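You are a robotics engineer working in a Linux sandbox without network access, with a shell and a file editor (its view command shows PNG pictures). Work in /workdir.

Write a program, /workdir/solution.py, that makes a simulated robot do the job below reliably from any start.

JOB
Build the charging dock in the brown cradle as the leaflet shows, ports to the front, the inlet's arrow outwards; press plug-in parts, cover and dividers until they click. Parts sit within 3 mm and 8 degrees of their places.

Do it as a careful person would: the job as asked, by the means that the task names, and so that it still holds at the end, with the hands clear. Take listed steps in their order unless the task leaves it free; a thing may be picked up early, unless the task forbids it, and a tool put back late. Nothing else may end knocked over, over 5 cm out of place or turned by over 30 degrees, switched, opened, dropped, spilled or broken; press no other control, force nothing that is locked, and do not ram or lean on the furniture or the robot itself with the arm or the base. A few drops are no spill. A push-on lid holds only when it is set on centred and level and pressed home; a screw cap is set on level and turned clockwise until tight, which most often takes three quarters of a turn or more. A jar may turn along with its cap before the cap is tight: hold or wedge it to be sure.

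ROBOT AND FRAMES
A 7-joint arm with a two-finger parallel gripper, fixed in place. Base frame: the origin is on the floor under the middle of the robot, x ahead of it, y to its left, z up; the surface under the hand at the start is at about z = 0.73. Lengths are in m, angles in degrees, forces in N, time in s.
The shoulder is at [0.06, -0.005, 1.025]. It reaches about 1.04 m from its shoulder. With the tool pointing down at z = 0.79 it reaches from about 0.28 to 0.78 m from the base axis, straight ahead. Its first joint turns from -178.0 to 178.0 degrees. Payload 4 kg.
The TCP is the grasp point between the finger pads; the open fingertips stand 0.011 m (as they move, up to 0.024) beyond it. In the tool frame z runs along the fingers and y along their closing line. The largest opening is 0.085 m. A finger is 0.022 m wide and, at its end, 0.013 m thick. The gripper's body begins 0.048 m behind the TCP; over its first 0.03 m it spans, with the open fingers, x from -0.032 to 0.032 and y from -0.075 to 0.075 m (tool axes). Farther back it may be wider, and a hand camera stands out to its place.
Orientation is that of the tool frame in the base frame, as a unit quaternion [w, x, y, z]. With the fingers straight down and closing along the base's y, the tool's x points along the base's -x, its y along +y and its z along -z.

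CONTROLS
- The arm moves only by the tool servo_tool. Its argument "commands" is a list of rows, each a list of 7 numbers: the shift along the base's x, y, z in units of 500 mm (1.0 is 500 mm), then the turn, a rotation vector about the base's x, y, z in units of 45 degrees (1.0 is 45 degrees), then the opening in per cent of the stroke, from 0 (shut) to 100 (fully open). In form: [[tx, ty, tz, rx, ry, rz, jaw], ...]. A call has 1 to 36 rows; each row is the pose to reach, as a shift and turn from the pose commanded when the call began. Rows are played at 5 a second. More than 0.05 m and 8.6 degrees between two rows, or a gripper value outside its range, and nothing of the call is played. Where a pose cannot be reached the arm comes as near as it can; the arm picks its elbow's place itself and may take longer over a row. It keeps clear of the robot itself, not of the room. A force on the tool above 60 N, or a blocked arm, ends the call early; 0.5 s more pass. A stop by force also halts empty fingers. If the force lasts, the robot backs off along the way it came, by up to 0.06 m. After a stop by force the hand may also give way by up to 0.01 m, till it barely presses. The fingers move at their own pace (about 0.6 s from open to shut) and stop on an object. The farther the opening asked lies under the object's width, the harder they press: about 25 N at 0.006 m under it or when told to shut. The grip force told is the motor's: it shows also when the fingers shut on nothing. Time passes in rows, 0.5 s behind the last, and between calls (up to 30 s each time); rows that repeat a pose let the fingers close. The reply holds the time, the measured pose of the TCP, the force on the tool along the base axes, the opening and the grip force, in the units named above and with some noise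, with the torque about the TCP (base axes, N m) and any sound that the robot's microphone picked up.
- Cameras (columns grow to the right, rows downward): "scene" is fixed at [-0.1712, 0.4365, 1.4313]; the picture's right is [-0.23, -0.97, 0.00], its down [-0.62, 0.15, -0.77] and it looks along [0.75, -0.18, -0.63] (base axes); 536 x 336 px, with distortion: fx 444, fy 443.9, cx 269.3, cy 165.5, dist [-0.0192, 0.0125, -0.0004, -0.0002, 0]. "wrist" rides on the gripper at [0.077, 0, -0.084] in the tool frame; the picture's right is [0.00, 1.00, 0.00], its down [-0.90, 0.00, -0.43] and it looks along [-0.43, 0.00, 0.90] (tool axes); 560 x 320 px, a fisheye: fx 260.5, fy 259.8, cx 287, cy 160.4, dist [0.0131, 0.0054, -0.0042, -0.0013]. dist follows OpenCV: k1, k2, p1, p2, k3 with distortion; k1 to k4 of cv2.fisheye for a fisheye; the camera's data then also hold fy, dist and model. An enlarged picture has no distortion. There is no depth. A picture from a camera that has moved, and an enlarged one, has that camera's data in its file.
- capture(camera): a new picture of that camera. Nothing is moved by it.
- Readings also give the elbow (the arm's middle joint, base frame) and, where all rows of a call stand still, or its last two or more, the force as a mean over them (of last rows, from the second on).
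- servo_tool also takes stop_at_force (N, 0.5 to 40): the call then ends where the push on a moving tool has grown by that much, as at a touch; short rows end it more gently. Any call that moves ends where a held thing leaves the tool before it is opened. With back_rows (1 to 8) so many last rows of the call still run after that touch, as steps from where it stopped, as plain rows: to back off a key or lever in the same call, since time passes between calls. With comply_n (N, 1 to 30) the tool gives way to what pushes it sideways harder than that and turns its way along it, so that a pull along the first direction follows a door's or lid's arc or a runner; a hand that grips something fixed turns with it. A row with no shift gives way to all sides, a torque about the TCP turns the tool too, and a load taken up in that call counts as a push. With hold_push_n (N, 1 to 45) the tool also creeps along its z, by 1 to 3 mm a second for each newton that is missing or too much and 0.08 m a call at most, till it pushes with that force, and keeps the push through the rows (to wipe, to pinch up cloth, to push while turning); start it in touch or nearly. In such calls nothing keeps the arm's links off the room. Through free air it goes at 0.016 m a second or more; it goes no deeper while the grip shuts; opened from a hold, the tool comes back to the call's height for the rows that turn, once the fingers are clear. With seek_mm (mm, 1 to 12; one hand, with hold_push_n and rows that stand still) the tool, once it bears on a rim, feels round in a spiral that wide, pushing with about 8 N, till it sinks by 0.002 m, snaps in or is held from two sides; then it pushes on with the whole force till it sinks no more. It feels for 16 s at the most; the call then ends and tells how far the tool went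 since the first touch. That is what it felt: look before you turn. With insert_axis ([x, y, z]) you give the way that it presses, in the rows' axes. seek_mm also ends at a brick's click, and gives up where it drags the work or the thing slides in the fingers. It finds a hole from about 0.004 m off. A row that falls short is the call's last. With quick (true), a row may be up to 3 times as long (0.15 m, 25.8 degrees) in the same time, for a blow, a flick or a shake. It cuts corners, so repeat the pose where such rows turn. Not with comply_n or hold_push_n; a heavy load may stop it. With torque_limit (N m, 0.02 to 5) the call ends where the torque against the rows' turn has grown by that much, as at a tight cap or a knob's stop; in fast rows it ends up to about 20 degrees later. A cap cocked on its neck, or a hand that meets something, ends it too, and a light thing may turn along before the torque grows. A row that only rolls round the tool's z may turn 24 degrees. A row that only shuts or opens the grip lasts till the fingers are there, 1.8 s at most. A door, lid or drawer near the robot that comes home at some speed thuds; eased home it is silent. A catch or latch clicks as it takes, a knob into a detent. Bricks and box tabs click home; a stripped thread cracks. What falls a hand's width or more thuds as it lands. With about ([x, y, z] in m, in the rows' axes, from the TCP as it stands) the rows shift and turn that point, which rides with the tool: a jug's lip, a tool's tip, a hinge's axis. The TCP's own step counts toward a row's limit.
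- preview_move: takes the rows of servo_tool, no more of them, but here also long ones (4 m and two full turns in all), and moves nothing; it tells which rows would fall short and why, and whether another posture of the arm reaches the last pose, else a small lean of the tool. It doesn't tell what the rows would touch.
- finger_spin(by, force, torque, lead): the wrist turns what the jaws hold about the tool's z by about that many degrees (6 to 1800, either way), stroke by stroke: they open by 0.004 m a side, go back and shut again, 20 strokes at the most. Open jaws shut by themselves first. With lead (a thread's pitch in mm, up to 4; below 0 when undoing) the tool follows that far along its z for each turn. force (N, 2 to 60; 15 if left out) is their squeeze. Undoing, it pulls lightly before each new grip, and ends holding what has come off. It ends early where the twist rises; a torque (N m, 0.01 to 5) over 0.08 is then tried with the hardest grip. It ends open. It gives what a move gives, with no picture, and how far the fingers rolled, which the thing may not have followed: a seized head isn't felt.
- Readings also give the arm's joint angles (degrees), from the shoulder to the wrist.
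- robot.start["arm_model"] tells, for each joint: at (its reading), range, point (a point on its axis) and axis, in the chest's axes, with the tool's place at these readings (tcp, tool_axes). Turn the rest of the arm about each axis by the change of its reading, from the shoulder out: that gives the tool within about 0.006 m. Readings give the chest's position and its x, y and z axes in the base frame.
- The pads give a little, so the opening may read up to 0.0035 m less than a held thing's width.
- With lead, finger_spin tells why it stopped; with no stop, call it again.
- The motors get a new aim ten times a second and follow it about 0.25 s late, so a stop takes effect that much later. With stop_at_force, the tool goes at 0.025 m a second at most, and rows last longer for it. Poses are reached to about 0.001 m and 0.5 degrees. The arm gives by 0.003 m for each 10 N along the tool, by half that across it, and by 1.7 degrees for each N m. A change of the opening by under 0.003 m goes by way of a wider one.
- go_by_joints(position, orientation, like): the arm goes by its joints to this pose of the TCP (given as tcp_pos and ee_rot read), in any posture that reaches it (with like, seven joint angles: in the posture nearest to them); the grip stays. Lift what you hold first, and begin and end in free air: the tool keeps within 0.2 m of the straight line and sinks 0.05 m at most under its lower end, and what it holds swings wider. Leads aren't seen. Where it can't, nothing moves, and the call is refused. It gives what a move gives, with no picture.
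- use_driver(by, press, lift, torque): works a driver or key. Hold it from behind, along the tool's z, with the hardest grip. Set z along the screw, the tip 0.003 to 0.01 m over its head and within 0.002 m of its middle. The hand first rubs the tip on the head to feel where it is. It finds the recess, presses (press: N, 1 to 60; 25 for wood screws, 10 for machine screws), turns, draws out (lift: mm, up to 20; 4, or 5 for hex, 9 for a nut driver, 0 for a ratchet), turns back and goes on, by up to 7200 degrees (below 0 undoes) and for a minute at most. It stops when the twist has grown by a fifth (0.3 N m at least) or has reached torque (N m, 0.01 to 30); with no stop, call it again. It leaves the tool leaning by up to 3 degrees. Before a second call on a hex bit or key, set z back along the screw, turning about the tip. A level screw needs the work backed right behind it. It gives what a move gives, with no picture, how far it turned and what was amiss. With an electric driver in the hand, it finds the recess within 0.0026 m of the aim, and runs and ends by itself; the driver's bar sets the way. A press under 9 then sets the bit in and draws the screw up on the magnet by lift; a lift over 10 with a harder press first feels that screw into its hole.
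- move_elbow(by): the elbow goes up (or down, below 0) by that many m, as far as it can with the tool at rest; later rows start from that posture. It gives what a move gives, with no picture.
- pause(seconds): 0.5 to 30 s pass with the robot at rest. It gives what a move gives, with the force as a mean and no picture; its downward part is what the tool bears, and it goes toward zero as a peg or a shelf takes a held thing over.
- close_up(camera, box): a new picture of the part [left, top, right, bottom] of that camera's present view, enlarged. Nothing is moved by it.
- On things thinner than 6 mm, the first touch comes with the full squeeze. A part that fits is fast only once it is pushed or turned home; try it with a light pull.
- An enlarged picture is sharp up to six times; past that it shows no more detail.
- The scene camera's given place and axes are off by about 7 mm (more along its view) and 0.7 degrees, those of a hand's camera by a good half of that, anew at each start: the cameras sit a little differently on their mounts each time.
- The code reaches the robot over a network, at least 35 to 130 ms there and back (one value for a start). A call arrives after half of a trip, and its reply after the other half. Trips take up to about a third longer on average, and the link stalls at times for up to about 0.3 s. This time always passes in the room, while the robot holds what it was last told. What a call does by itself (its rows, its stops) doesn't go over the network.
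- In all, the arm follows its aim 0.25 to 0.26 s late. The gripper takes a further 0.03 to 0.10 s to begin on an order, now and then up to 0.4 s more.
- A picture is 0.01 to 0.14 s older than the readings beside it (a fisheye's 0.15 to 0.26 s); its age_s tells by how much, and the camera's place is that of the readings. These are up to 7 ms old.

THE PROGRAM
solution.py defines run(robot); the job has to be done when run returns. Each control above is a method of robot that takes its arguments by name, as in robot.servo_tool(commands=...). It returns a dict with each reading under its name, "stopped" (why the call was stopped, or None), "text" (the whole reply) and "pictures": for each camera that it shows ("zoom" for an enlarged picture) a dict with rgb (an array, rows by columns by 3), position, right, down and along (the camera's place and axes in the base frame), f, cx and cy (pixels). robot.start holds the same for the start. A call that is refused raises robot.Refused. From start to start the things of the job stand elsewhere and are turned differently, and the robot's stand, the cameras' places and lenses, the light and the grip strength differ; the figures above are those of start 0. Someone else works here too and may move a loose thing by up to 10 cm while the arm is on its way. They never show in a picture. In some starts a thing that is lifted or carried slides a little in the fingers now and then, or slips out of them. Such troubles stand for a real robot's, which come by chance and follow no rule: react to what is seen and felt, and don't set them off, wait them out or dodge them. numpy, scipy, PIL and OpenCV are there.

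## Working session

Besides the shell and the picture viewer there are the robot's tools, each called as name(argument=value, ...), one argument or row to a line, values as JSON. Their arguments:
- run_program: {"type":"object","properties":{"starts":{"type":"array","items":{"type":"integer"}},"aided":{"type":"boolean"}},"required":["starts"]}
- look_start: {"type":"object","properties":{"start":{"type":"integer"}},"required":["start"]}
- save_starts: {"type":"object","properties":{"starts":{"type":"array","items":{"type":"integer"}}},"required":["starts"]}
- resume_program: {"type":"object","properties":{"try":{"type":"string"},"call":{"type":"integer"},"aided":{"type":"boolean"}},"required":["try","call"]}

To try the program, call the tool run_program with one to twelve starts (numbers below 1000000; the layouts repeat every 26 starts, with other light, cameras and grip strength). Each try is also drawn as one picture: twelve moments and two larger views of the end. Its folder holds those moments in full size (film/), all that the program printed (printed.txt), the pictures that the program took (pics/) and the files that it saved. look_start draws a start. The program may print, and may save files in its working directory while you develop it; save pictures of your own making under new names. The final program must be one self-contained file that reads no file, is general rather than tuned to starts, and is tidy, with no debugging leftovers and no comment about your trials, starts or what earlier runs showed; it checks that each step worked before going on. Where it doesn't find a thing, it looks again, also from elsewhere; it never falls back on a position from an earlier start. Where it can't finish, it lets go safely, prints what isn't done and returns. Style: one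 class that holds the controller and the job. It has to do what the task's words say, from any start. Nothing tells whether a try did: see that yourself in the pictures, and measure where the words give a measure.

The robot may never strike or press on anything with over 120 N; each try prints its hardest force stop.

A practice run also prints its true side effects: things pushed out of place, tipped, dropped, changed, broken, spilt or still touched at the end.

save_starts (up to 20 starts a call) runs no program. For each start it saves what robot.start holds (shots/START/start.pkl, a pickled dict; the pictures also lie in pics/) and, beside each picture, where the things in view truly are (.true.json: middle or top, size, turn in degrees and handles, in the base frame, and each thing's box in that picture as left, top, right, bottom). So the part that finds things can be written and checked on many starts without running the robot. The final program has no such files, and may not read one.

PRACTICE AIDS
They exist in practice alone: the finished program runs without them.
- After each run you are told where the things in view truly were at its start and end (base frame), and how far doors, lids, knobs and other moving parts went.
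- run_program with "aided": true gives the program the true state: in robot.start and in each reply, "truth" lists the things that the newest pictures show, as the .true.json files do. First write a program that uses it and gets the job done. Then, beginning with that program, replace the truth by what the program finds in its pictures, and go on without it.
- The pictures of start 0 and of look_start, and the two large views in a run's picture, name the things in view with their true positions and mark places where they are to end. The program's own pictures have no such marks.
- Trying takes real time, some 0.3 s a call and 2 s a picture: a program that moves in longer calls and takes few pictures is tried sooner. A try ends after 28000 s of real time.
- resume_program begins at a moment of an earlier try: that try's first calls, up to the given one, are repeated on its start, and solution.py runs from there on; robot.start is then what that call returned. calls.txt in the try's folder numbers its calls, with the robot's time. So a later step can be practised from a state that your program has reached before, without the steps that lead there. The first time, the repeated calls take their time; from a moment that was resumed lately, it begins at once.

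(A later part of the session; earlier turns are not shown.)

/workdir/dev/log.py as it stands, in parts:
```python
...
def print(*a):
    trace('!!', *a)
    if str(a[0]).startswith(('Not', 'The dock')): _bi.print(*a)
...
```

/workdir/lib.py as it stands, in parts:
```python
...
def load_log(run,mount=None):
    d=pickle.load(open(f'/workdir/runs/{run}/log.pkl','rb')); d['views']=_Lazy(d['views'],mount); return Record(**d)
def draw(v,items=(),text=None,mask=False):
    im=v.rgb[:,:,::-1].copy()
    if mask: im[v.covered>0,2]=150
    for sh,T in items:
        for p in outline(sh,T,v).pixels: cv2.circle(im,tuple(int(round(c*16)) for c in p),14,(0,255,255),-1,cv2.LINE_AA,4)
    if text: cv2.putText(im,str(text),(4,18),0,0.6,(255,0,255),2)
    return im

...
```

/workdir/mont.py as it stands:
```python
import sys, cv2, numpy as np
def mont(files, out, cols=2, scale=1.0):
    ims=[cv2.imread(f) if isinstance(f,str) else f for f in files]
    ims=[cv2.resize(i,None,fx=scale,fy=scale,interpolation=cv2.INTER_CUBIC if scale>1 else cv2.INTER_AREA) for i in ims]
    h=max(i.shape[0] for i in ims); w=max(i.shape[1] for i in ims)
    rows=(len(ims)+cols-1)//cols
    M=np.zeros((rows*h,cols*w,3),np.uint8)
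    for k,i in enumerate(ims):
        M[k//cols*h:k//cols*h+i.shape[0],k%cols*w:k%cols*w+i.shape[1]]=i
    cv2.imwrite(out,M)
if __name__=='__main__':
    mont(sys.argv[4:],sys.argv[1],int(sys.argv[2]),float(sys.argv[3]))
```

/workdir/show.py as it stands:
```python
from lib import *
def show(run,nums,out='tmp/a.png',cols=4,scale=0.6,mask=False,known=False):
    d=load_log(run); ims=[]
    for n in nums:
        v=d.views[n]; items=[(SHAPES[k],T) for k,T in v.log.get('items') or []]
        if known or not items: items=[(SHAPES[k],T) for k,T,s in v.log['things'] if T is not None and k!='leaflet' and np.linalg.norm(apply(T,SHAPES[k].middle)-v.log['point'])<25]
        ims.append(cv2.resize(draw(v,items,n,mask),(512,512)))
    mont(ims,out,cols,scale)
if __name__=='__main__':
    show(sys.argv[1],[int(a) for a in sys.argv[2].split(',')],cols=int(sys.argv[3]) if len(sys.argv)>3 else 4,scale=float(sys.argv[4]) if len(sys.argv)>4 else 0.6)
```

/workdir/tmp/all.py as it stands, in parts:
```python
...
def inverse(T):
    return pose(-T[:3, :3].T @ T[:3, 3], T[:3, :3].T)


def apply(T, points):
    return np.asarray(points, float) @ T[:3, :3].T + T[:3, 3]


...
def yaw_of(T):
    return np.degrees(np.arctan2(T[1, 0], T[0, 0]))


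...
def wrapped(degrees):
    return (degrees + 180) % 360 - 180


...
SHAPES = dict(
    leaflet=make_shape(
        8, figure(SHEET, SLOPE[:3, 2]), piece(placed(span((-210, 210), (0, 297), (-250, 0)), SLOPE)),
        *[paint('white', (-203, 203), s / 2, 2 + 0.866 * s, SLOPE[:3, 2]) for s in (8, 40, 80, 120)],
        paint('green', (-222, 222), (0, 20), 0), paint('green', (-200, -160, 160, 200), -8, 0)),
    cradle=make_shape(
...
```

View /workdir/tmp/a.png

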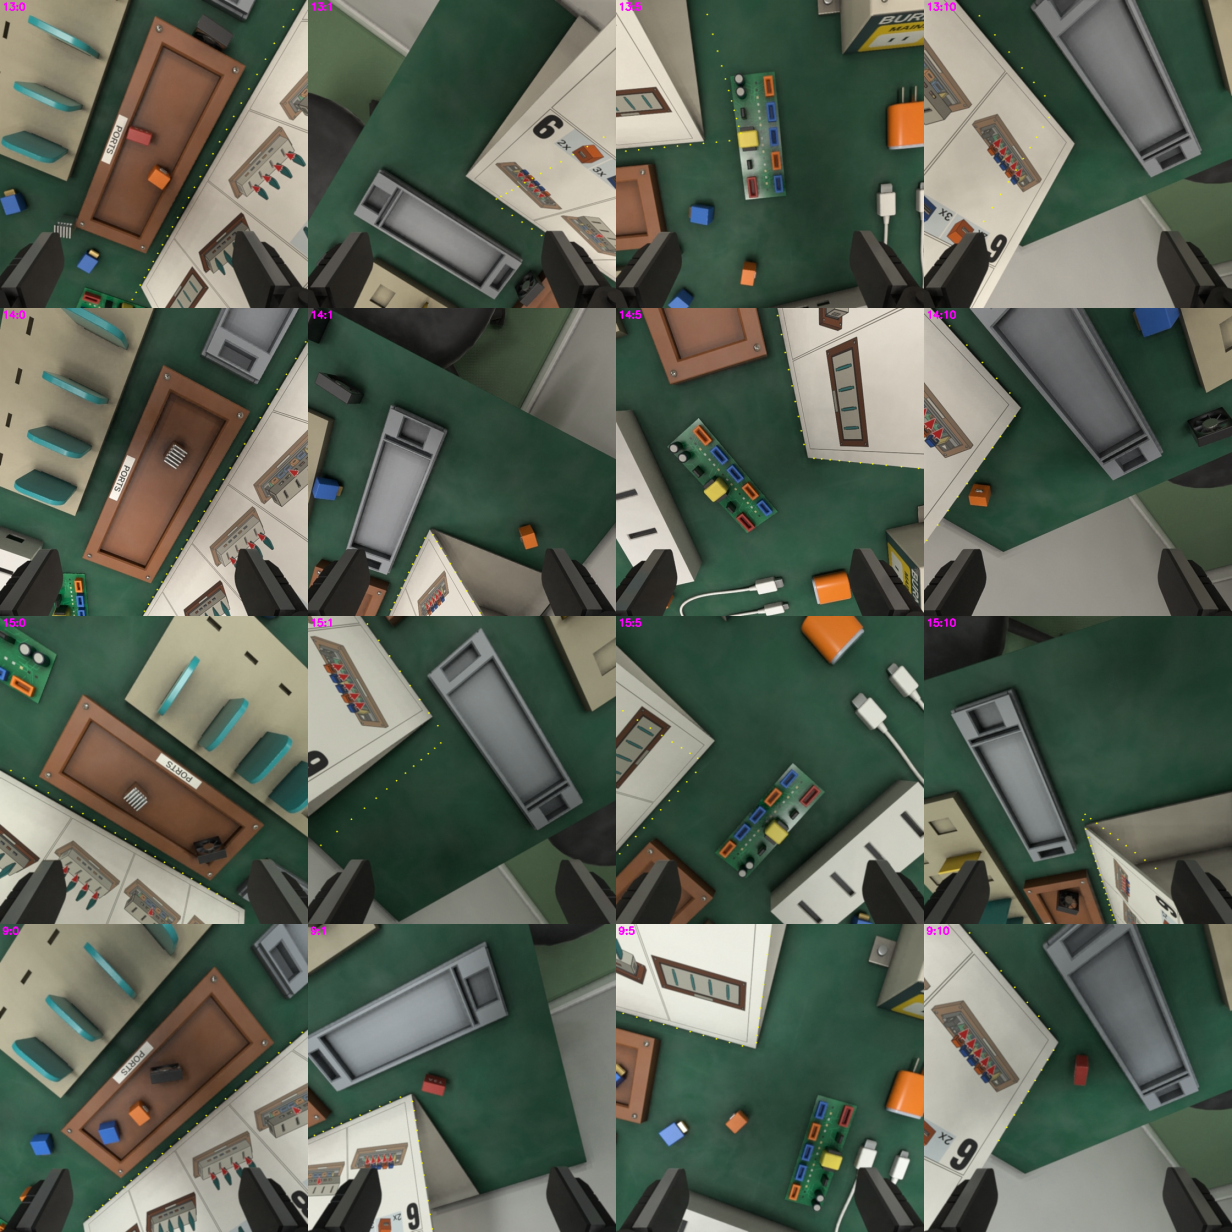

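```bash
cd /workdir; grep -n "=== step 14" runs/023_start{4,11,13}/trace.txt | head -3; awk '$1>=1840 && $1<=2320' runs/023_start4/trace.txt | cut -c1-170; echo; awk '$1>=1390 && $1<=1960' runs/023_start13/trace.txt | cut -c1-170
```

```text
runs/023_start4/trace.txt:318:1829 === step 14 divider call 884 real 2844
runs/023_start11/trace.txt:251:1709 === step 14 divider call 903 real 2609
runs/023_start13/trace.txt:233:1410 === step 14 divider call 727 real 2307
1844 inspect divider 0.81 lead 0.00
1844 plan divider > cover  cost 1.4 w 5.0 margins [6. 6.] tilts 2 0
1852 hover divider verdict 0.83 change (-0.2 0.2 0.0 | -0.2 0.4 -1.0) view 181
1857 gripped divider width 4.8 for 5.0 off (0.1 0.2 -0.3 | -0.1 -0.1 -0.2)
1865 hold divider 0.68 -> 0.70 (-0.0 -0.0 -0.0 | 0.1 -0.2 -0.1) view 182 183 true [ 0.  -0.3 -0.1] tilt 0
1865 refit cover (0.1 -0.2 0.0 | -0.0 0.0 0.0) 0.91
1868   #909 servo stop4 at [-0.   0.2  0.1] F 0 w 4.8 touch snap 
1870 put divider (-0.0 -0.0 0.1 | 0.0 0.2 0.0)
1876 after divider (0.2 0.4 0.0 | 0.0 -0.0 0.3) 0.79 0.80 lead -0.00 view 184
1876 === step 15 divider call 914 real 2900
1888 inspect divider 0.88 lead 0.00
1888 plan divider > cover  cost 1.4 w 5.0 margins [6. 6.] tilts 2 0
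1897 hover divider verdict 0.84 change (-0.5 0.0 0.0 | -0.1 0.9 0.0) view 187
1903 gripped divider width 4.6 for 5.0 off (-0.3 0.2 -1.0 | 0.0 0.0 0.1)
1910 hold divider 0.68 -> 0.70 (-0.0 -0.0 -0.0 | 0.1 -0.2 -0.1) view 188 189 true None
1910 refit cover (-0.1 -0.2 0.0 | -0.0 0.0 -0.0) 0.76
1913   #940 servo stop4 at [0.1 0.1 1. ] F 1 w 4.6 touch snap 
1916 put divider (0.0 -0.2 1.0 | -0.0 -0.1 -0.3)
1921 after divider (-0.0 0.3 0.0 | 0.0 -0.0 -0.0) 0.80 0.78 lead -0.00 view 190
1921 === step 16 divider call 945 real 2978
1941 inspect divider 0.37
1941 !! The divider is not where it was; looking round.
1964 found near divider 0.32 [430. 440. 752.]
2040 tray 0.94 (-0.2 -0.2 0.1 | 0.0 0.0 0.1)
2040 !! Trouble: the divider was not found
2040 === step 16 divider call 1002 real 3167
2055 inspect divider 0.82 lead -0.00
2055 plan divider > cover  cost 1.4 w 5.0 margins [6. 6.] tilts 0 0
2069 hover divider verdict 0.74 change (-0.1 0.4 0.0 | -0.2 -0.6 -0.1) view 211
2075 gripped divider width 4.8 for 5.0 off (0.2 0.5 0.2 | 0.3 -0.2 -0.4)
2082 hold divider 0.67 -> 0.68 (-0.0 -0.0 -0.0 | 0.0 -0.1 -0.1) view 212 213 true None
2082 refit cover (-0.0 0.1 0.0 | -0.0 -0.0 -0.0) 0.80
2085   #1029 servo stop4 at [-0.1 -0.4  3.4] F 1 w 4.8 touch snap 
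2088 put divider (-0.1 0.3 3.4 | -0.0 -0.1 -0.1)
2093 after divider (-0.0 0.3 0.0 | 0.0 -0.0 0.1) 0.79 0.78 lead -0.00 view 214
2093 === step 17 divider call 1034 real 3260
2152 tray 0.93 (0.0 -0.0 0.3 | -0.0 0.0 -0.0)
2152 !! Trouble: the divider was not found
2152 === step 17 divider call 1071 real 3368
2208 tray 0.94 (0.1 -0.1 -0.3 | 0.0 0.0 -0.0)
2208 found divider 0.54 [438. 409. 753.]
2224 inspect divider 0.00
2224 !! Trouble: the divider was not found
2224 === step 17 divider call 1116 real 3524
2238 inspect divider 0.15
2238 !! The divider is not where it was; looking round.
2256 found near divider 0.37 [447. 429. 754.]
2314 tray 0.94 (-0.0 -0.0 -0.0 | 0.0 0.0 -0.0)
2314 !! Trouble: the divider was not found
2314 === step 17 divider call 1169 real 3700

1400 hold cover 0.52 -> 0.87 (0.3 -0.0 0.1 | 0.1 -0.4 0.0) view 135 136 true [0.2 0.2 0.3] tilt 0
1400 refit case (0.0 0.0 0.0 | 0.0 0.0 0.0) 0.00
1402   #722 servo stop4 at [-0.6 -1.   0.4] F 1 w 58.1 touch snap 
1405 put cover (0.3 -1.2 0.4 | -0.1 -0.1 -0.3)
1410 after cover (0.5 -0.7 0.0 | 0.0 -0.0 -0.4) 0.89 0.82 lead -0.00 view 137
1410 === step 14 divider call 727 real 2307
1422 inspect divider 0.11
1422 !! The divider is not where it was; looking round.
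1446 found near divider 0.40 [213. 573. 769.]
1504 tray 0.76 (1.5 -0.4 -0.2 | -0.0 -0.0 -0.6)
1504 found divider 0.62 [261. 499. 765.]
1504 found divider 0.44 [237. 545. 757.]
1504 found divider 0.37 [190. 592. 757.]
1504 found divider 0.36 [312. 474. 753.]
1504 !! Trouble: the divider was not found
1504 === step 14 divider call 779 real 2432
1523 inspect divider 0.56 lead 0.00
1528 inspect divider 0.58 lead -0.00
1533 inspect divider 0.58 lead -0.00
1533 plan divider > cover  cost 6.1 w 5.0 margins [6. 6.] tilts 41 45
1549 hover divider verdict 0.65 change (0.1 -0.0 0.3 | 0.0 -1.2 -0.6) view 159
1554 gripped divider width 5.2 for 5.0 off (0.2 0.4 -0.2 | 0.2 -0.0 0.2)
1558   #807 go_by at False F 1 w 0.1 the held thing left the tool; the commanded pose is now the measured o 
1560 !! Trouble: the arm was stopped on its way: the held thing left the tool; the commanded pose is now the measured one
1560 === step 14 divider call 808 real 2493
1561 !! The divider has slipped out.
1574 inspect divider 0.26
1574 !! The divider is not where it was; looking round.
1594 found near divider 0.64 [300. 454. 754.]
1609 inspect divider 0.17
1664 tray 0.90 (3.9 0.0 0.0 | -0.1 0.0 0.0)
1678 inspect divider 0.82 lead -0.00
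1688 inspect divider 0.84 lead 0.00
1688 plan divider > cover  cost 1.4 w 5.0 margins [6. 6.] tilts 1 0
1699 hover divider verdict 0.85 change (0.2 -0.1 -0.0 | -0.0 -0.1 0.1) view 184
1705 gripped divider width 4.7 for 5.0 off (0.7 0.5 -0.8 | 0.0 -0.2 -0.3)
1708   #891 go_by at False F 1 w 0.2 the held thing left the tool; the commanded pose is now the measured o 
1711 !! Trouble: the arm was stopped on its way: the held thing left the tool; the commanded pose is now the measured one
1711 === step 14 divider call 892 real 2706
1712 !! The divider has slipped out.
1723 inspect divider 0.09
1723 !! The divider is not where it was; looking round.
1806 tray 0.91 (0.4 -1.2 0.0 | 0.0 -0.1 -0.4)
1806 found divider 0.42 [304. 487. 757.]
1806 found divider 0.47 [264. 485. 761.]
1806 !! Trouble: the divider was not found
1806 === step 14 divider call 945 real 2845
1821 inspect divider 0.81 lead -0.00
1821 plan divider > cover  cost 1.4 w 5.0 margins [6. 6.] tilts 1 0
1838 hover divider verdict 0.87 change (-0.4 -0.3 -0.1 | 0.0 0.6 -0.4) view 205
1844 gripped divider width 5.0 for 5.0 off (-0.9 0.2 0.9 | 0.2 0.1 0.2)
1851 hold divider 0.70 -> 0.70 (-0.0 -0.0 -0.0 | 0.0 0.1 -0.0) view 206 207 true [ 0.9 -0.4  0.6] tilt 0
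1851 refit cover (0.3 -0.8 0.0 | -0.0 0.0 0.0) 0.85
1854   #972 servo stop4 at [-0.3 -0.2  1.4] F 1 w 5.0 touch snap 
1857 put divider (-0.1 -0.3 1.4 | -0.0 -0.0 0.2)
1862 after divider (-0.3 0.3 -0.0 | 0.0 0.0 0.1) 0.80 0.77 lead -0.00 view 208
1862 === step 15 divider call 977 real 2911
1883 inspect divider 0.36
1883 !! The divider is not where it was; looking round.
1902 found near divider 0.46 [269. 491. 757.]
1960 tray 0.89 (-0.1 -0.1 -0.0 | -0.0 0.0 0.0)
1960 !! Trouble: the divider was not found
1960 === step 15 divider call 1034 real 3058
```

```bash
cd /workdir; cat > t33.py <<'E'
from lib import *
import show
run=sys.argv[1]; d=load_log(run); a,b_=map(float,sys.argv[2:4]); s=int(run.split('start')[1])
name=sys.argv[4]
for i,l in enumerate(d.views.L):
    if a<=l['t']<=b_:
        B=[T for k,T,_ in l['things'] if k=='cradle'][0]; Bi=inverse(B)
        print(i,round(l['t']),round(l['size']),'pt',apply(Bi,l['point']).round(),[(apply(Bi,np.array(x['centre'])*1000).round().tolist(),x['tilt'],round(wrapped(x['yaw']-yaw_of(B)))) for x in l['truth'] or () if name in x['name']])
E
python3 t33.py 023_start4 1921 1965 divider; python3 t33.py 023_start13 1410 1450 divider;  python3 t33.py 023_start13 1505 1610 divider; python3 t33.py 023_start13 1700 1730 divider; python3 t33.py 023_start13 1862 1905 divider; python3 t33.py 023_start11 1800 1870 divider
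```

```text
190 1921 114 pt [-23.  -0.  76.] [([-67.0, 0.0, 77.0], 0, 0), ([-69.0, -101.0, 35.0], 14, 0)]
191 1929 114 pt [ -63. -101.   35.] [([-67.0, 0.0, 77.0], 0, 0), ([-69.0, -101.0, 35.0], 14, 0)]
192 1935 114 pt [ -63. -101.   35.] [([-67.0, 0.0, 77.0], 0, 0), ([-69.0, -101.0, 35.0], 14, 0)]
193 1941 114 pt [ -63. -101.   35.] [([-67.0, 0.0, 77.0], 0, 0), ([-69.0, -101.0, 35.0], 14, 0)]
194 1947 330 pt [ -63. -101.   10.] [([-67.0, 0.0, 77.0], 0, 0), ([-69.0, -101.0, 35.0], 14, 0)]
195 1952 330 pt [ -63. -101.   10.] [([-67.0, 0.0, 77.0], 0, 0), ([-69.0, -101.0, 35.0], 14, 0)]
196 1964 330 pt [ -63. -101.   10.] [([-67.0, 0.0, 77.0], 0, 0), ([-69.0, -101.0, 35.0], 14, 0)]
137 1410 248 pt [-1.  1. 37.] [([-104.0, -108.0, 35.0], 0, -2), ([-57.0, -110.0, 35.0], 0, -2)]
138 1415 114 pt [-110. -101.   35.] [([-104.0, -108.0, 35.0], 0, -2), ([-57.0, -110.0, 35.0], 0, -2)]
139 1422 114 pt [-110. -101.   35.] [([-104.0, -108.0, 35.0], 0, -2), ([-57.0, -110.0, 35.0], 0, -2)]
140 1427 330 pt [-110. -101.   10.] [([-104.0, -108.0, 35.0], 0, -2), ([-57.0, -110.0, 35.0], 0, -2)]
141 1433 330 pt [-110. -101.   10.] [([-104.0, -108.0, 35.0], 0, -2), ([-57.0, -110.0, 35.0], 0, -2)]
142 1446 330 pt [-110. -101.   10.] [([-104.0, -108.0, 35.0], 0, -2), ([-57.0, -110.0, 35.0], 0, -2)]
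155 1515 114 pt [ -9. -97.  35.] [([-104.0, -108.0, 35.0], 0, -2), ([-57.0, -110.0, 35.0], 0, -2)]
156 1523 114 pt [ -9. -97.  35.] [([-104.0, -108.0, 35.0], 0, -2), ([-57.0, -110.0, 35.0], 0, -2)]
157 1528 114 pt [ -9. -98.  38.] [([-104.0, -108.0, 35.0], 0, -2), ([-57.0, -110.0, 35.0], 0, -2)]
158 1533 114 pt [ -10. -101.   38.] [([-104.0, -108.0, 35.0], 0, -2), ([-57.0, -110.0, 35.0], 0, -2)]
159 1549 114 pt [ -10. -103.   39.] [([-104.0, -108.0, 35.0], 0, -2), ([-57.0, -110.0, 35.0], 0, -2)]
160 1554 130 pt [ -10. -104.   24.] [([-104.0, -108.0, 35.0], 0, -2), ([-57.0, -110.0, 35.0], 0, -2)]
161 1569 114 pt [ -10. -105.   10.] [([-104.0, -108.0, 35.0], 0, -2), ([-57.0, -110.0, 35.0], 0, -2)]
162 1574 114 pt [ -10. -105.   10.] [([-104.0, -108.0, 35.0], 0, -2), ([-57.0, -110.0, 35.0], 0, -2)]
163 1580 330 pt [ -10. -105.   10.] [([-104.0, -108.0, 35.0], 0, -2), ([-57.0, -110.0, 35.0], 0, -2)]
164 1585 330 pt [ -10. -105.   10.] [([-104.0, -108.0, 35.0], 0, -2), ([-57.0, -110.0, 35.0], 0, -2)]
165 1594 330 pt [ -10. -105.   10.] [([-104.0, -108.0, 35.0], 0, -2), ([-57.0, -110.0, 35.0], 0, -2)]
166 1602 114 pt [  51. -102.   24.] [([-104.0, -108.0, 35.0], 0, -2), ([-57.0, -110.0, 35.0], 0, -2)]
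167 1609 114 pt [  51. -102.   24.] [([-104.0, -108.0, 35.0], 0, -2), ([-57.0, -110.0, 35.0], 0, -2)]
185 1705 130 pt [ -57. -110.   20.] [([-104.0, -108.0, 35.0], 0, -2), ([-56.0, -110.0, 35.0], 0, -1)]
186 1716 114 pt [ -58. -111.   10.] [([-103.0, -110.0, 35.0], 0, -2), ([-32.0, -146.0, 16.0], 90, 163)]
187 1723 114 pt [ -58. -111.   10.] [([-103.0, -110.0, 35.0], 0, -2), ([-32.0, -146.0, 16.0], 90, 163)]
188 1728 330 pt [ -58. -111.   10.] [([-103.0, -110.0, 35.0], 0, -2), ([-32.0, -146.0, 16.0], 90, 163)]
208 1862 114 pt [-66.  -0.  76.] [([-66.0, 0.0, 77.0], 0, 0), ([-32.0, -146.0, 16.0], 90, 162)]
209 1869 114 pt [   3. -105.   31.] [([-66.0, 0.0, 77.0], 0, 0), ([-32.0, -146.0, 16.0], 90, 162)]
210 1875 114 pt [   3. -105.   31.] [([-66.0, 0.0, 77.0], 0, 0), ([-32.0, -146.0, 16.0], 90, 162)]
211 1883 114 pt [   3. -105.   31.] [([-66.0, 0.0, 77.0], 0, 0), ([-32.0, -146.0, 16.0], 90, 162)]
212 1888 330 pt [   3. -105.   10.] [([-66.0, 0.0, 77.0], 0, 0), ([-32.0, -146.0, 16.0], 90, 162)]
213 1895 330 pt [   3. -105.   10.] [([-66.0, 0.0, 77.0], 0, 0), ([-32.0, -146.0, 16.0], 90, 162)]
214 1902 330 pt [   3. -105.   10.] [([-66.0, 0.0, 77.0], 0, 0), ([-32.0, -146.0, 16.0], 90, 162)]
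197 1801 114 pt [ -16. -101.   35.] [([-107.0, -106.0, 35.0], 0, 1), ([-61.0, -106.0, 35.0], 0, 1)]
198 1812 114 pt [ -16. -101.   35.] [([-107.0, -106.0, 35.0], 0, 1), ([-61.0, -106.0, 35.0], 0, 1)]
199 1819 114 pt [ -14. -103.   35.] [([-107.0, -106.0, 35.0], 0, 1), ([-61.0, -106.0, 35.0], 0, 1)]
200 1825 130 pt [ -14. -105.   20.] [([-107.0, -106.0, 35.0], 0, 1), ([-61.0, -106.0, 35.0], 0, 1)]
201 1835 114 pt [ -14. -105.   10.] [([-107.0, -106.0, 35.0], 0, 1), ([-61.0, -106.0, 35.0], 0, 1)]
202 1840 114 pt [ -14. -105.   10.] [([-107.0, -106.0, 35.0], 0, 1), ([-61.0, -106.0, 35.0], 0, 1)]
203 1845 330 pt [ -14. -105.   10.] [([-107.0, -106.0, 35.0], 0, 1), ([-61.0, -106.0, 35.0], 0, 1)]
204 1850 330 pt [ -14. -105.   10.] [([-107.0, -106.0, 35.0], 0, 1), ([-61.0, -106.0, 35.0], 0, 1)]
205 1861 330 pt [ -14. -105.   10.] [([-107.0, -106.0, 35.0], 0, 1), ([-61.0, -106.0, 35.0], 0, 1)]
```

```bash
cd /workdir; cat > show2.py <<'E'
from lib import *
# usage: show2.py cols scale RUN:n,n,n RUN:n ...
ims=[]
for a in sys.argv[3:]:
    run,nums=a.split(':'); run=run if '_' in run else os.environ.get('B','023')+'_start'+run; d=load_log(run)
    for n in map(int,nums.split(',')):
        v=d.views[n]; items=[(SHAPES[k],T) for k,T in v.log.get('items') or []]
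        if not items: items=[(SHAPES[k],T) for k,T,s in v.log['things'] if T is not None and k!='leaflet' and np.linalg.norm(apply(T,SHAPES[k].middle)-v.log['point'])<25]
        if os.environ.get('PLAIN'): items=[]
        ims.append(cv2.resize(draw(v,items,run.split('start')[1]+':%d'%n),(512,512)))
mont(ims,'tmp/a.png',int(sys.argv[1]),float(sys.argv[2]))
E
python3 show2.py 4 0.6 4:191,192,195 13:138,141,159,160,163,187,213 11:202,203
```

```text
(no output)
```

View /workdir/tmp/a.png

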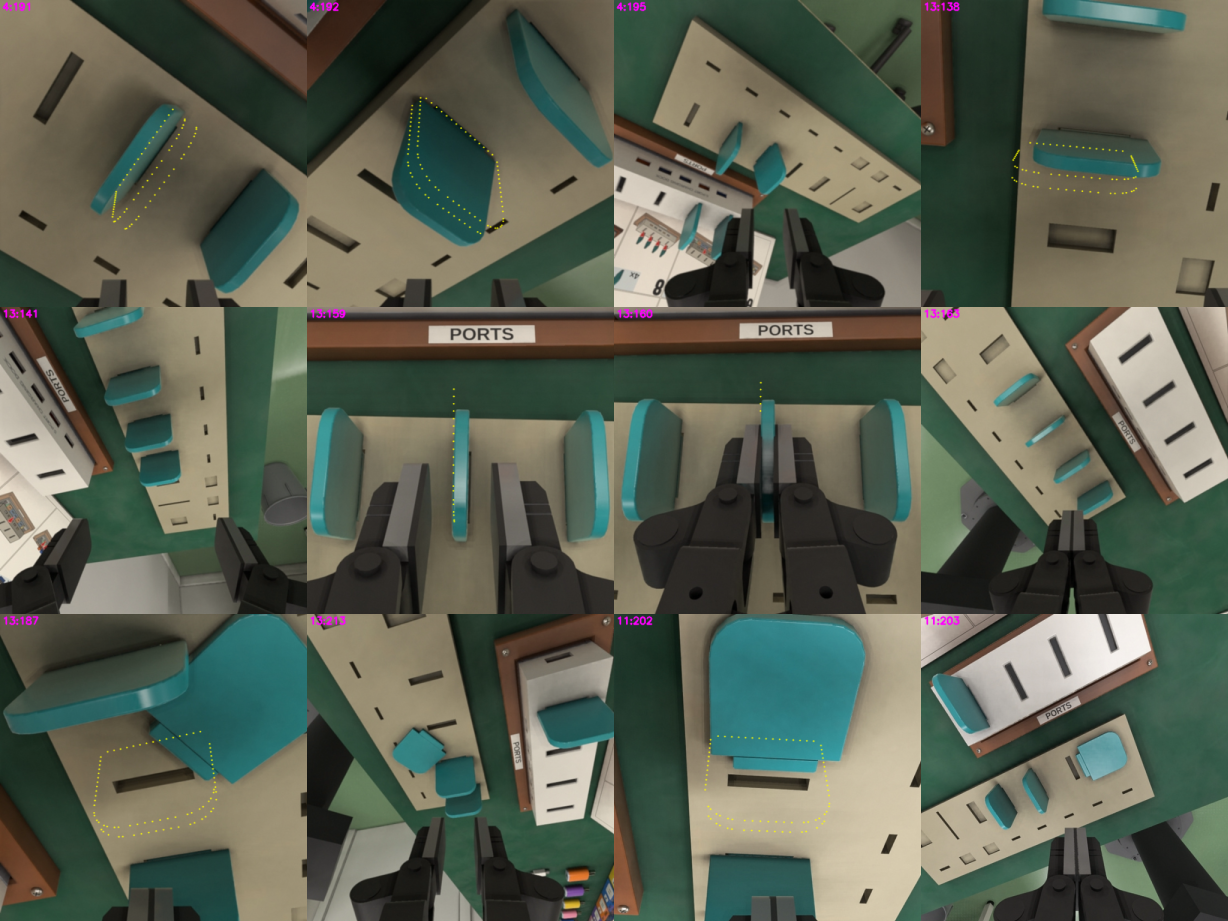

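```bash
cd /workdir; awk '$1>=640 && $1<=960' runs/023_start7/trace.txt | cut -c1-150; echo; awk '$1>=2100 && $1<=2365' runs/023_start7/trace.txt | cut -c1-150
```

```text
 640 inspect fuse 0.87 lead 0.00
 640 plan fuse > board  cost 2.2 w 11.0 margins [6. 6.] tilts 3 0
 651 hover fuse verdict 0.89 change (0.2 -0.2 0.2 | -1.6 0.4 1.6) view 66
 657 gripped fuse width 11.5 for 11.0 off (-0.5 0.4 -0.3 | -0.0 -0.1 0.2)
 662   #346 go_by at False F 2 w 0.1 the held thing left the tool; the commanded pose is now the measured o thud 
 672 !! Trouble: the arm was stopped on its way: the held thing left the tool; the commanded pose is now the measured one
 672 === step 7 fuse call 347 real 1138
 673 !! The fuse has slipped out.
 681 inspect fuse 0.84 lead -0.00
 697 inspect fuse 0.85 lead -0.00
 697 plan fuse > None rough cost 13.6 w 25.9 margins [6. 6.] tilts 0 0
 716 hover fuse verdict 0.91 change (0.4 0.2 0.1 | -0.6 0.7 0.9) view 72
 722 gripped fuse width 25.9 for 25.9 off (0.5 1.2 0.5 | -0.0 0.1 -0.2)
 730   #375 servo stop3 at [ 1.1  0.6 -1.9] F 1 w 25.1 touch 
 732 put fuse (-0.5 2.0 1.1 | 0.1 -0.2 0.1)
 744 inspect fuse 0.90 lead 0.00
 744 plan fuse > None rough cost 13.5 w 25.2 margins [6. 6.] tilts 0 0
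 760 hover fuse verdict 0.90 change (0.5 0.2 0.1 | 0.0 0.6 1.4) view 76
 766 gripped fuse width 24.9 for 25.2 off (-0.2 -0.6 0.6 | -0.3 -0.1 0.2)
 773   #399 servo stop3 at [ 0.4  1.3 -0.8] F 1 w 24.8 touch 
 774 put fuse (-1.4 0.9 0.6 | 0.3 0.1 0.4)
 787 inspect fuse 0.87 lead 0.00
 787 plan fuse > None rough cost 13.4 w 25.3 margins [6. 6.] tilts 0 0
 803 hover fuse verdict 0.91 change (0.4 0.1 -0.1 | -0.1 -0.1 0.7) view 80
 808 gripped fuse width 25.4 for 25.3 off (-0.5 -0.3 0.5 | 0.1 -0.4 0.1)
 816   #423 servo stop3 at [ 0.2 -0.1  0.3] F 0 w 24.8 touch 
 818 put fuse (0.1 -0.3 0.2 | 0.1 0.1 -0.1)
 830 inspect fuse 0.90 lead 0.00
 830 plan fuse > None rough cost 13.4 w 25.2 margins [6. 6.] tilts 0 0
 846 hover fuse verdict 0.91 change (0.2 0.3 0.1 | -0.0 0.5 1.6) view 84
 852 gripped fuse width 24.6 for 25.2 off (0.3 -0.4 0.4 | -0.0 -0.0 0.1)
 860   #447 servo stop3 at [-0.8 -0.5 -0.3] F 1 w 24.6 touch 
 862 put fuse (0.5 0.3 -0.9 | -0.2 -0.3 0.0)
 874 inspect fuse 0.89 lead 0.00
 874 plan fuse > None rough cost 13.3 w 25.2 margins [6. 6.] tilts 0 0
 890 hover fuse verdict 0.91 change (0.2 0.2 -0.1 | -0.3 0.4 0.8) view 88
 895 gripped fuse width 25.2 for 25.2 off (0.5 0.2 0.7 | 0.2 -0.2 0.1)
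 903   #471 servo stop3 at [-0.5  0.1  0.5] F 1 w 25.2 touch 
 905 put fuse (-0.1 -0.5 -0.5 | -0.1 0.0 -0.1)
 917 inspect fuse 0.89 lead -0.00
 917 plan fuse > None rough cost 13.5 w 25.2 margins [6. 6.] tilts 0 0
 934 hover fuse verdict 0.91 change (-0.2 0.2 -0.0 | 0.1 0.5 1.4) view 92
 940 gripped fuse width 25.4 for 25.2 off (-0.8 1.0 0.6 | 0.1 0.1 0.1)
 947   #495 servo stop3 at [-0.4  0.5 -1.1] F 1 w 25.1 touch 
 949 put fuse (-0.6 1.2 -0.2 | 0.3 0.1 0.1)
 953 !! Trouble: the fuse could not be brought to its place
 953 === step 7 fuse call 498 real 1521

2111 hover fuse verdict 0.92 change (-0.1 -0.2 0.0 | 0.3 -0.1 -1.5) view 188
2119 !! Trouble: the fingers met something at the fuse
2119 === step 7 fuse call 1079 real 3120
2129 inspect fuse 0.87 lead 0.00
2129 plan fuse > None rough cost 14.2 w 25.2 margins [6. 6.] tilts 0 0
2149 hover fuse verdict 0.90 change (-0.1 -0.0 0.3 | -0.9 -0.1 -0.7) view 191
2155 gripped fuse width 25.3 for 25.2 off (-0.3 -0.3 1.4 | 0.2 -0.1 -0.2)
2164   #1101 servo stop3 at [ 0.4 -0.3 -0.6] F 0 w 25.3 touch 
2166 put fuse (-0.4 0.6 -0.1 | -0.1 0.0 -0.3)
2178 inspect fuse 0.85 lead -0.00
2178 plan fuse > None rough cost 13.8 w 25.9 margins [6. 6.] tilts 0 0
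2195 hover fuse verdict 0.92 change (0.2 0.1 -0.1 | -0.5 0.5 0.0) view 195
2201 gripped fuse width 25.1 for 25.9 off (-0.5 0.1 0.7 | -0.0 -0.1 0.2)
2208   #1125 servo stop3 at [-0.6  0.7 -1. ] F 1 w 25.1 touch 
2210 put fuse (1.0 1.0 -0.2 | -0.0 -0.1 -0.3)
2222 inspect fuse 0.84 lead 0.00
2222 plan fuse > None rough cost 13.4 w 25.2 margins [6. 6.] tilts 0 0
2239 hover fuse verdict 0.92 change (0.1 -0.1 -0.0 | -0.6 0.5 0.4) view 199
2244 gripped fuse width 25.2 for 25.2 off (-0.5 0.8 0.6 | -0.1 0.3 -0.2)
2254   #1149 servo stop3 at [ 0.2 -0.4 -0.5] F 2 w 25.2 touch 
2256 put fuse (-0.1 0.4 0.3 | -0.2 -0.2 -0.1)
2268 inspect fuse 0.90 lead 0.00
2268 plan fuse > tray  cost 13.0 w 22.0 margins [1.7 6. ] tilts 59 30
2285 hover fuse verdict 0.88 change (-0.4 0.2 0.3 | -0.0 0.0 0.3) view 203
2291 gripped fuse width 21.9 for 22.0 off (-0.3 -0.8 -0.7 | 0.2 -0.1 0.3)
2311 hold fuse 0.11 -> 0.73 (1.1 0.0 1.2 | 0.0 -1.9 -0.0) view 204 205 true [ 0.1 -0.2  2.5] tilt 0 SLID
2311 refit tray (-0.1 -0.0 0.0 | -0.0 0.0 -0.0) 0.85
2314   #1181 servo stop4 at [0.  0.1 2.6] F 1 w 21.9 touch 
2316   #1182 servo stop6 at [0.  0.2 2.6] F 1 w 21.9 touch 
2318 put fuse (0.1 -0.2 2.6 | -0.0 -0.1 -0.1)
2333 inspect fuse 0.79 lead -0.00
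2333 plan fuse > board  cost 1.4 w 11.0 margins [6. 6.] tilts 1 0
2340 hover fuse verdict 0.85 change (-0.4 -0.3 -0.4 | 0.6 0.1 -0.3) view 208
2346 gripped fuse width 10.9 for 11.0 off (-0.3 0.2 -0.3 | -0.2 0.1 -0.1)
2355 hold fuse 0.16 -> 0.65 (0.8 0.1 0.5 | -0.0 0.2 0.1) view 209 210 true [-0.3 -0.2  2.5] tilt 1 SLID
2355 refit board (0.2 -0.4 0.0 | 0.0 0.0 -0.0) 0.84
2358   #1209 servo stop4 at [-0.2  0.3  6.8] F 1 w 10.8 touch 
2360   #1210 servo hold8 seek3 at [-0.5  0.9  2.9] F 1 w 10.8 it sank and bears again, or is held from two sides; the commanded pose snap 
2365 put fuse (-0.4 0.7 2.9 | -0.4 -0.1 0.0)
```

```bash
cd /workdir; awk '$1>=780 && $1<=1080' runs/023_start10/trace.txt | cut -c1-150; echo; awk '$1>=1740 && $1<=2560' runs/023_start10/trace.txt | grep -v hover | cut -c1-150
```

```text
 782 after fuse (0.1 1.2 0.0 | 0.0 -0.0 -0.4) 0.76 0.80 lead -0.00 view 83
 782 === step 8 blue call 426 real 1281
 799 inspect blue 0.86 lead 0.23
 799 plan blue > None rough cost 15.3 w 20.8 margins [1.7 6. ] tilts 0 0
 817 hover blue verdict 0.91 change (-0.5 -0.0 0.0 | -1.1 -0.6 0.1) view 86
 823 gripped blue width 18.1 for 20.8 off (-0.2 0.1 0.0 | 0.4 -0.0 -0.0)
 836   #452 servo stop3 at [0.3 0.1 2.2] F 1 w 18.1 touch 
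 838 put blue (-0.3 2.2 0.1 | 0.1 -0.2 -0.2)
 848 inspect blue 0.92 lead 0.25
 848 plan blue > None rough cost 12.8 w 26.7 margins [6. 6.] tilts 0 0
 874 hover blue verdict 0.93 change (0.2 0.2 -0.3 | -0.4 0.0 0.4) view 90
 879 gripped blue width 26.4 for 26.7 off (0.7 -0.3 0.3 | 0.1 -0.3 0.2)
 886   #477 servo stop3 at [-0.2  0.2  2.6] F 0 w 26.2 touch 
 888 put blue (0.3 2.5 0.3 | -0.3 -0.3 -0.0)
 899 inspect blue 0.91 lead 0.23
 899 plan blue > None rough cost 12.3 w 26.1 margins [6. 6.] tilts 0 0
 919 hover blue verdict 0.93 change (-0.1 0.0 -0.0 | 0.3 0.1 -0.3) view 94
 924 gripped blue width 26.6 for 26.1 off (0.2 0.1 0.2 | 0.0 -0.2 0.1)
 931   #501 servo stop3 at [ 0.  -0.  -0.1] F 1 w 26.6 touch 
 933 put blue (-0.0 -0.1 -0.0 | -0.0 -0.1 -0.1)
 944 inspect blue 0.90 lead 0.23
 944 plan blue > None rough cost 12.4 w 26.2 margins [6. 6.] tilts 0 0
 964 hover blue verdict 0.93 change (-0.2 0.1 -0.2 | 0.5 0.3 -0.2) view 98
 970 gripped blue width 26.8 for 26.2 off (-0.3 0.3 -0.2 | -0.1 -0.0 -0.2)
 977   #525 servo stop3 at [ 0.3 -0.2 -1. ] F 1 w 26.8 touch 
 979 put blue (-0.3 -0.9 -0.3 | 0.3 -0.3 -0.2)
 989 inspect blue 0.90 lead 0.23
 989 plan blue > None rough cost 12.5 w 26.3 margins [6. 6.] tilts 0 0
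1010 hover blue verdict 0.94 change (-0.3 0.1 -0.4 | 0.1 0.1 -0.4) view 102
1016 gripped blue width 26.1 for 26.3 off (-0.8 -0.0 0.2 | 0.3 -0.2 -0.1)
1023   #549 servo stop3 at [ 0.  -0.5 -0.4] F 1 w 26.1 touch 
1025 put blue (0.0 -0.4 -0.5 | 0.1 -0.1 0.1)
1036 inspect blue 0.86 lead 0.22
1036 plan blue > None rough cost 12.5 w 26.4 margins [6. 6.] tilts 0 0
1060 hover blue verdict 0.93 change (-0.1 0.2 -0.1 | 0.7 0.6 -1.2) view 106
1066 gripped blue width 26.4 for 26.4 off (-0.5 0.6 0.9 | -0.3 0.3 -0.1)
1072   #573 servo stop3 at [ 0.4  0.7 -0.3] F 1 w 26.4 touch 
1074 put blue (-0.3 -0.3 0.7 | -0.1 -0.1 0.2)
1078 !! Trouble: the blue could not be brought to its place
1078 === step 8 blue call 576 real 1694

1744 gripped blue width 18.4 for 18.7 off (-0.2 0.6 0.0 | 0.5 0.1 0.4)
1751   #855 servo stop3 at [ 0.1  0.  -1.2] F 1 w 18.4 touch 
1753 put blue (-0.0 -1.2 0.1 | 0.1 0.4 -0.1)
1763 inspect blue 0.90 lead 0.27
1763 plan blue > None rough cost 12.5 w 18.4 margins [6. 6.] tilts 0 0
1792 gripped blue width 17.8 for 18.4 off (-0.3 0.6 -0.7 | -0.0 -0.0 0.3)
1795   #876 go_by at False F 0 w 0.2 the held thing left the tool; the commanded pose is now the measured o 
1797 !! Trouble: the arm was stopped on its way: the held thing left the tool; the commanded pose is now the measured one
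1797 === step 8 blue call 877 real 2729
1798 !! The blue has slipped out.
1805 inspect blue 0.93 lead 0.28
1822 inspect blue 0.83 lead 0.17
1822 plan blue > board  cost 3.7 w 14.0 margins [6.  1.7] tilts 1 0
1839 gripped blue width 13.9 for 14.0 off (0.1 0.3 0.1 | 0.2 -0.1 0.3)
1856 hold blue 0.33 -> 0.65 (0.5 0.0 0.7 | -0.0 -0.9 0.0) view 161 162 true [ 0.2 -0.2  1.3] tilt 0
1856 refit board (-0.0 0.8 -0.0 | 0.0 -0.0 0.0) 0.80
1859   #912 servo stop4 at [-0.3 -0.1  6.2] F 1 w 13.9 touch 
1861   #913 servo hold8 seek3 at [-0.3  0.3  1.8] F 1 w 13.9 it sank and bears again, or is held from two sides; the commanded pose snap 
1865 put blue (-0.3 -0.1 1.8 | -0.1 -0.1 0.3)
1870 after blue (-0.5 0.3 -0.0 | -0.0 0.0 0.7) 0.86 0.58 lead 0.00 view 163
1870 === step 9 orange call 918 real 2848
1883 inspect orange 0.91 lead 0.11
1883 plan orange > board  cost 3.1 w 14.0 margins [6.  1.7] tilts 0 0
1900 gripped orange width 13.7 for 14.0 off (0.1 0.2 -0.3 | -0.1 -0.1 0.1)
1918 hold orange 0.54 -> 0.60 (0.5 0.0 0.3 | 0.0 2.4 0.0) view 167 168 true [-0.2  0.4  1.3] tilt 0
1918 refit board (-0.1 -0.2 -0.0 | 0.0 0.0 -0.1) 0.80
1921   #944 servo stop4 at [-0.8 -0.2  5.8] F 1 w 13.7 touch 
1923   #945 servo hold8 seek3 at [-0.4  0.5  1.4] F 0 w 13.7 it sank and bears again, or is held from two sides; the commanded pose snap 
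1928 put orange (-0.4 -0.2 1.4 | -0.3 -0.3 -0.1)
1932 after orange (0.1 0.4 -0.0 | -0.0 0.0 0.6) 0.80 0.87 lead -0.00 view 169
1932 === step 10 blue call 950 real 2925
1944 inspect blue 0.90 lead 0.25
1944 plan blue > tray  cost 14.3 w 18.0 margins [6. 6.] tilts 30 60
1968 gripped blue width 18.2 for 18.0 off (-0.3 -0.0 0.3 | 0.2 -0.2 0.2)
1982 hold blue 0.72 -> 0.76 (0.1 -0.0 0.1 | 0.1 0.6 -0.1) view 173 174 true [-0.1 -0.1 -0.1] tilt 1
1982 refit tray (1.5 -0.5 -0.0 | -0.0 -0.0 -0.1) 0.80
1985   #976 servo stop4 at [-0.3 -0.2 -0.3] F 1 w 18.2 touch 
1987 put blue (-0.1 0.3 -0.3 | -0.1 0.2 -0.1)
2011 inspect blue 0.85 lead 0.24
2011 plan blue > board  cost 2.1 w 14.0 margins [6. 6.] tilts 0 0
2024 gripped blue width 14.0 for 14.0 off (0.1 0.7 -0.7 | -0.4 0.0 0.1)
2030   #1001 go_by at False F 2 w 0.0 the held thing left the tool; the commanded pose is now the measured o thud 
2035 !! Trouble: the arm was stopped on its way: the held thing left the tool; the commanded pose is now the measured one
2035 === step 10 blue call 1002 real 3090
2036 !! The blue has slipped out.
2048 inspect blue 0.77 lead 0.16
2060 inspect blue 0.89 lead 0.23
2060 plan blue > tray  cost 14.2 w 18.0 margins [6. 6.] tilts 14 75
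2085 gripped blue width 18.0 for 18.0 off (-1.2 -0.2 -0.6 | -0.1 -0.1 0.0)
2102   #1034 go_by at False F 0 w 0.1 the held thing left the tool; the commanded pose is now the measured o thud 
2105 !! Trouble: the arm was stopped on its way: the held thing left the tool; the commanded pose is now the measured one
2105 === step 10 blue call 1035 real 3212
2106 !! The blue has slipped out.
2125 inspect blue 0.00
2125 !! The blue is not where it was; looking round.
2147 found near blue 0.82 [333. 640. 738.]
2157 inspect blue 0.86 lead 0.16
2168 inspect blue 0.80 lead 0.19
2168 plan blue > None  cost 19.7 w 18.0 margins [6. 6.] tilts 2 0
2196 gripped blue width 18.0 for 18.0 off (0.5 -0.2 -0.5 | -0.3 -0.1 -0.1)
2204   #1080 servo stop3 at [-0.1 -0.1 -0.8] F 1 w 18.0 touch 
2206 put blue (0.2 0.7 -0.2 | -0.2 -0.0 -0.2)
2218 inspect blue 0.85 lead 0.15
2218 plan blue > tray  cost 12.8 w 18.0 margins [6. 6.] tilts 59 30
2243 gripped blue width 18.1 for 18.0 off (-0.7 0.4 -0.6 | -0.0 0.1 0.0)
2257 hold blue 0.51 -> 0.63 (0.1 0.2 0.2 | 0.1 -1.8 0.2) view 199 200 true [0.3 0.3 0.4] tilt 1
2257 refit tray (-0.3 0.1 -0.0 | 0.0 -0.0 -0.1) 0.86
2259   #1108 servo stop4 at [-0.2  0.1  1. ] F 1 w 18.1 touch 
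2262 put blue (0.2 -0.1 0.9 | -0.3 0.2 -0.2)
2278 inspect blue 0.82 lead 0.16
2278 plan blue > board  cost 2.1 w 14.0 margins [6. 6.] tilts 0 0
2296 gripped blue width 14.0 for 14.0 off (-0.6 -0.2 -0.5 | -0.0 0.2 0.3)
2301   #1130 go_by at False F 1 w 0.2 the held thing left the tool; the commanded pose is now the measured o thud 
2308 !! Trouble: the arm was stopped on its way: the held thing left the tool; the commanded pose is now the measured one
2308 === step 10 blue call 1131 real 3613
2309 !! The blue has slipped out.
2319 inspect blue 0.00
2319 !! The blue is not where it was; looking round.
2341 found near blue 0.83 [347. 574. 737.]
2350 inspect blue 0.92 lead 0.27
2361 inspect blue 0.85 lead 0.18
2361 plan blue > tray  cost 12.6 w 18.0 margins [3. 6.] tilts 58 30
2386 gripped blue width 17.7 for 18.0 off (0.4 0.1 0.4 | 0.1 -0.0 -0.2)
2405 hold blue 0.57 -> 0.63 (-0.1 0.2 0.3 | 0.1 -1.5 0.1) view 215 216 true [-0.4  0.2  0.6] tilt 2
2405 refit tray (0.0 -0.2 0.0 | -0.0 0.0 0.1) 0.82
2408   #1180 servo stop4 at [-0.2 -0.2  0.7] F 1 w 17.7 touch 
2410 put blue (0.0 0.2 0.7 | -0.2 -0.1 0.1)
2427 inspect blue 0.80 lead 0.17
2427 plan blue > board  cost 2.1 w 14.0 margins [6. 6.] tilts 0 0
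2442 gripped blue width 13.9 for 14.0 off (0.7 -0.7 -0.3 | 0.1 0.2 -0.1)
2458 hold blue 0.42 -> 0.53 (-0.2 0.1 -0.1 | -0.0 0.7 0.1) view 220 221 true [-0.3  0.6  0.2] tilt 3
2458 refit board (0.1 -0.2 -0.0 | 0.0 0.0 0.3) 0.77
2461   #1208 servo stop4 at [0.4 0.1 4.2] F 1 w 13.9 touch 
2463   #1209 servo stop10 at [ 0.7  0.4 -0.4] F 9 w 13.9  snap 
2466 put blue (0.3 0.7 -0.4 | -0.1 -0.1 -0.2)
2471 after blue (0.3 -0.1 0.0 | -0.0 0.0 -1.3) 0.74 0.82 lead -0.00 view 222
2471 === step 11 blue call 1215 real 3986
2480 inspect blue 0.91 lead 0.24
2480 plan blue > tray  cost 14.3 w 18.0 margins [3. 6.] tilts 60 30
2508 gripped blue width 18.0 for 18.0 off (0.4 -0.2 0.1 | -0.2 0.0 -0.0)
2526 !! Trouble: there is no clear way for the arm
2526 === step 11 blue call 1235 real 4117
2555 !! Trouble: there is no clear way for the arm
2555 === step 11 blue call 1237 real 4195
```

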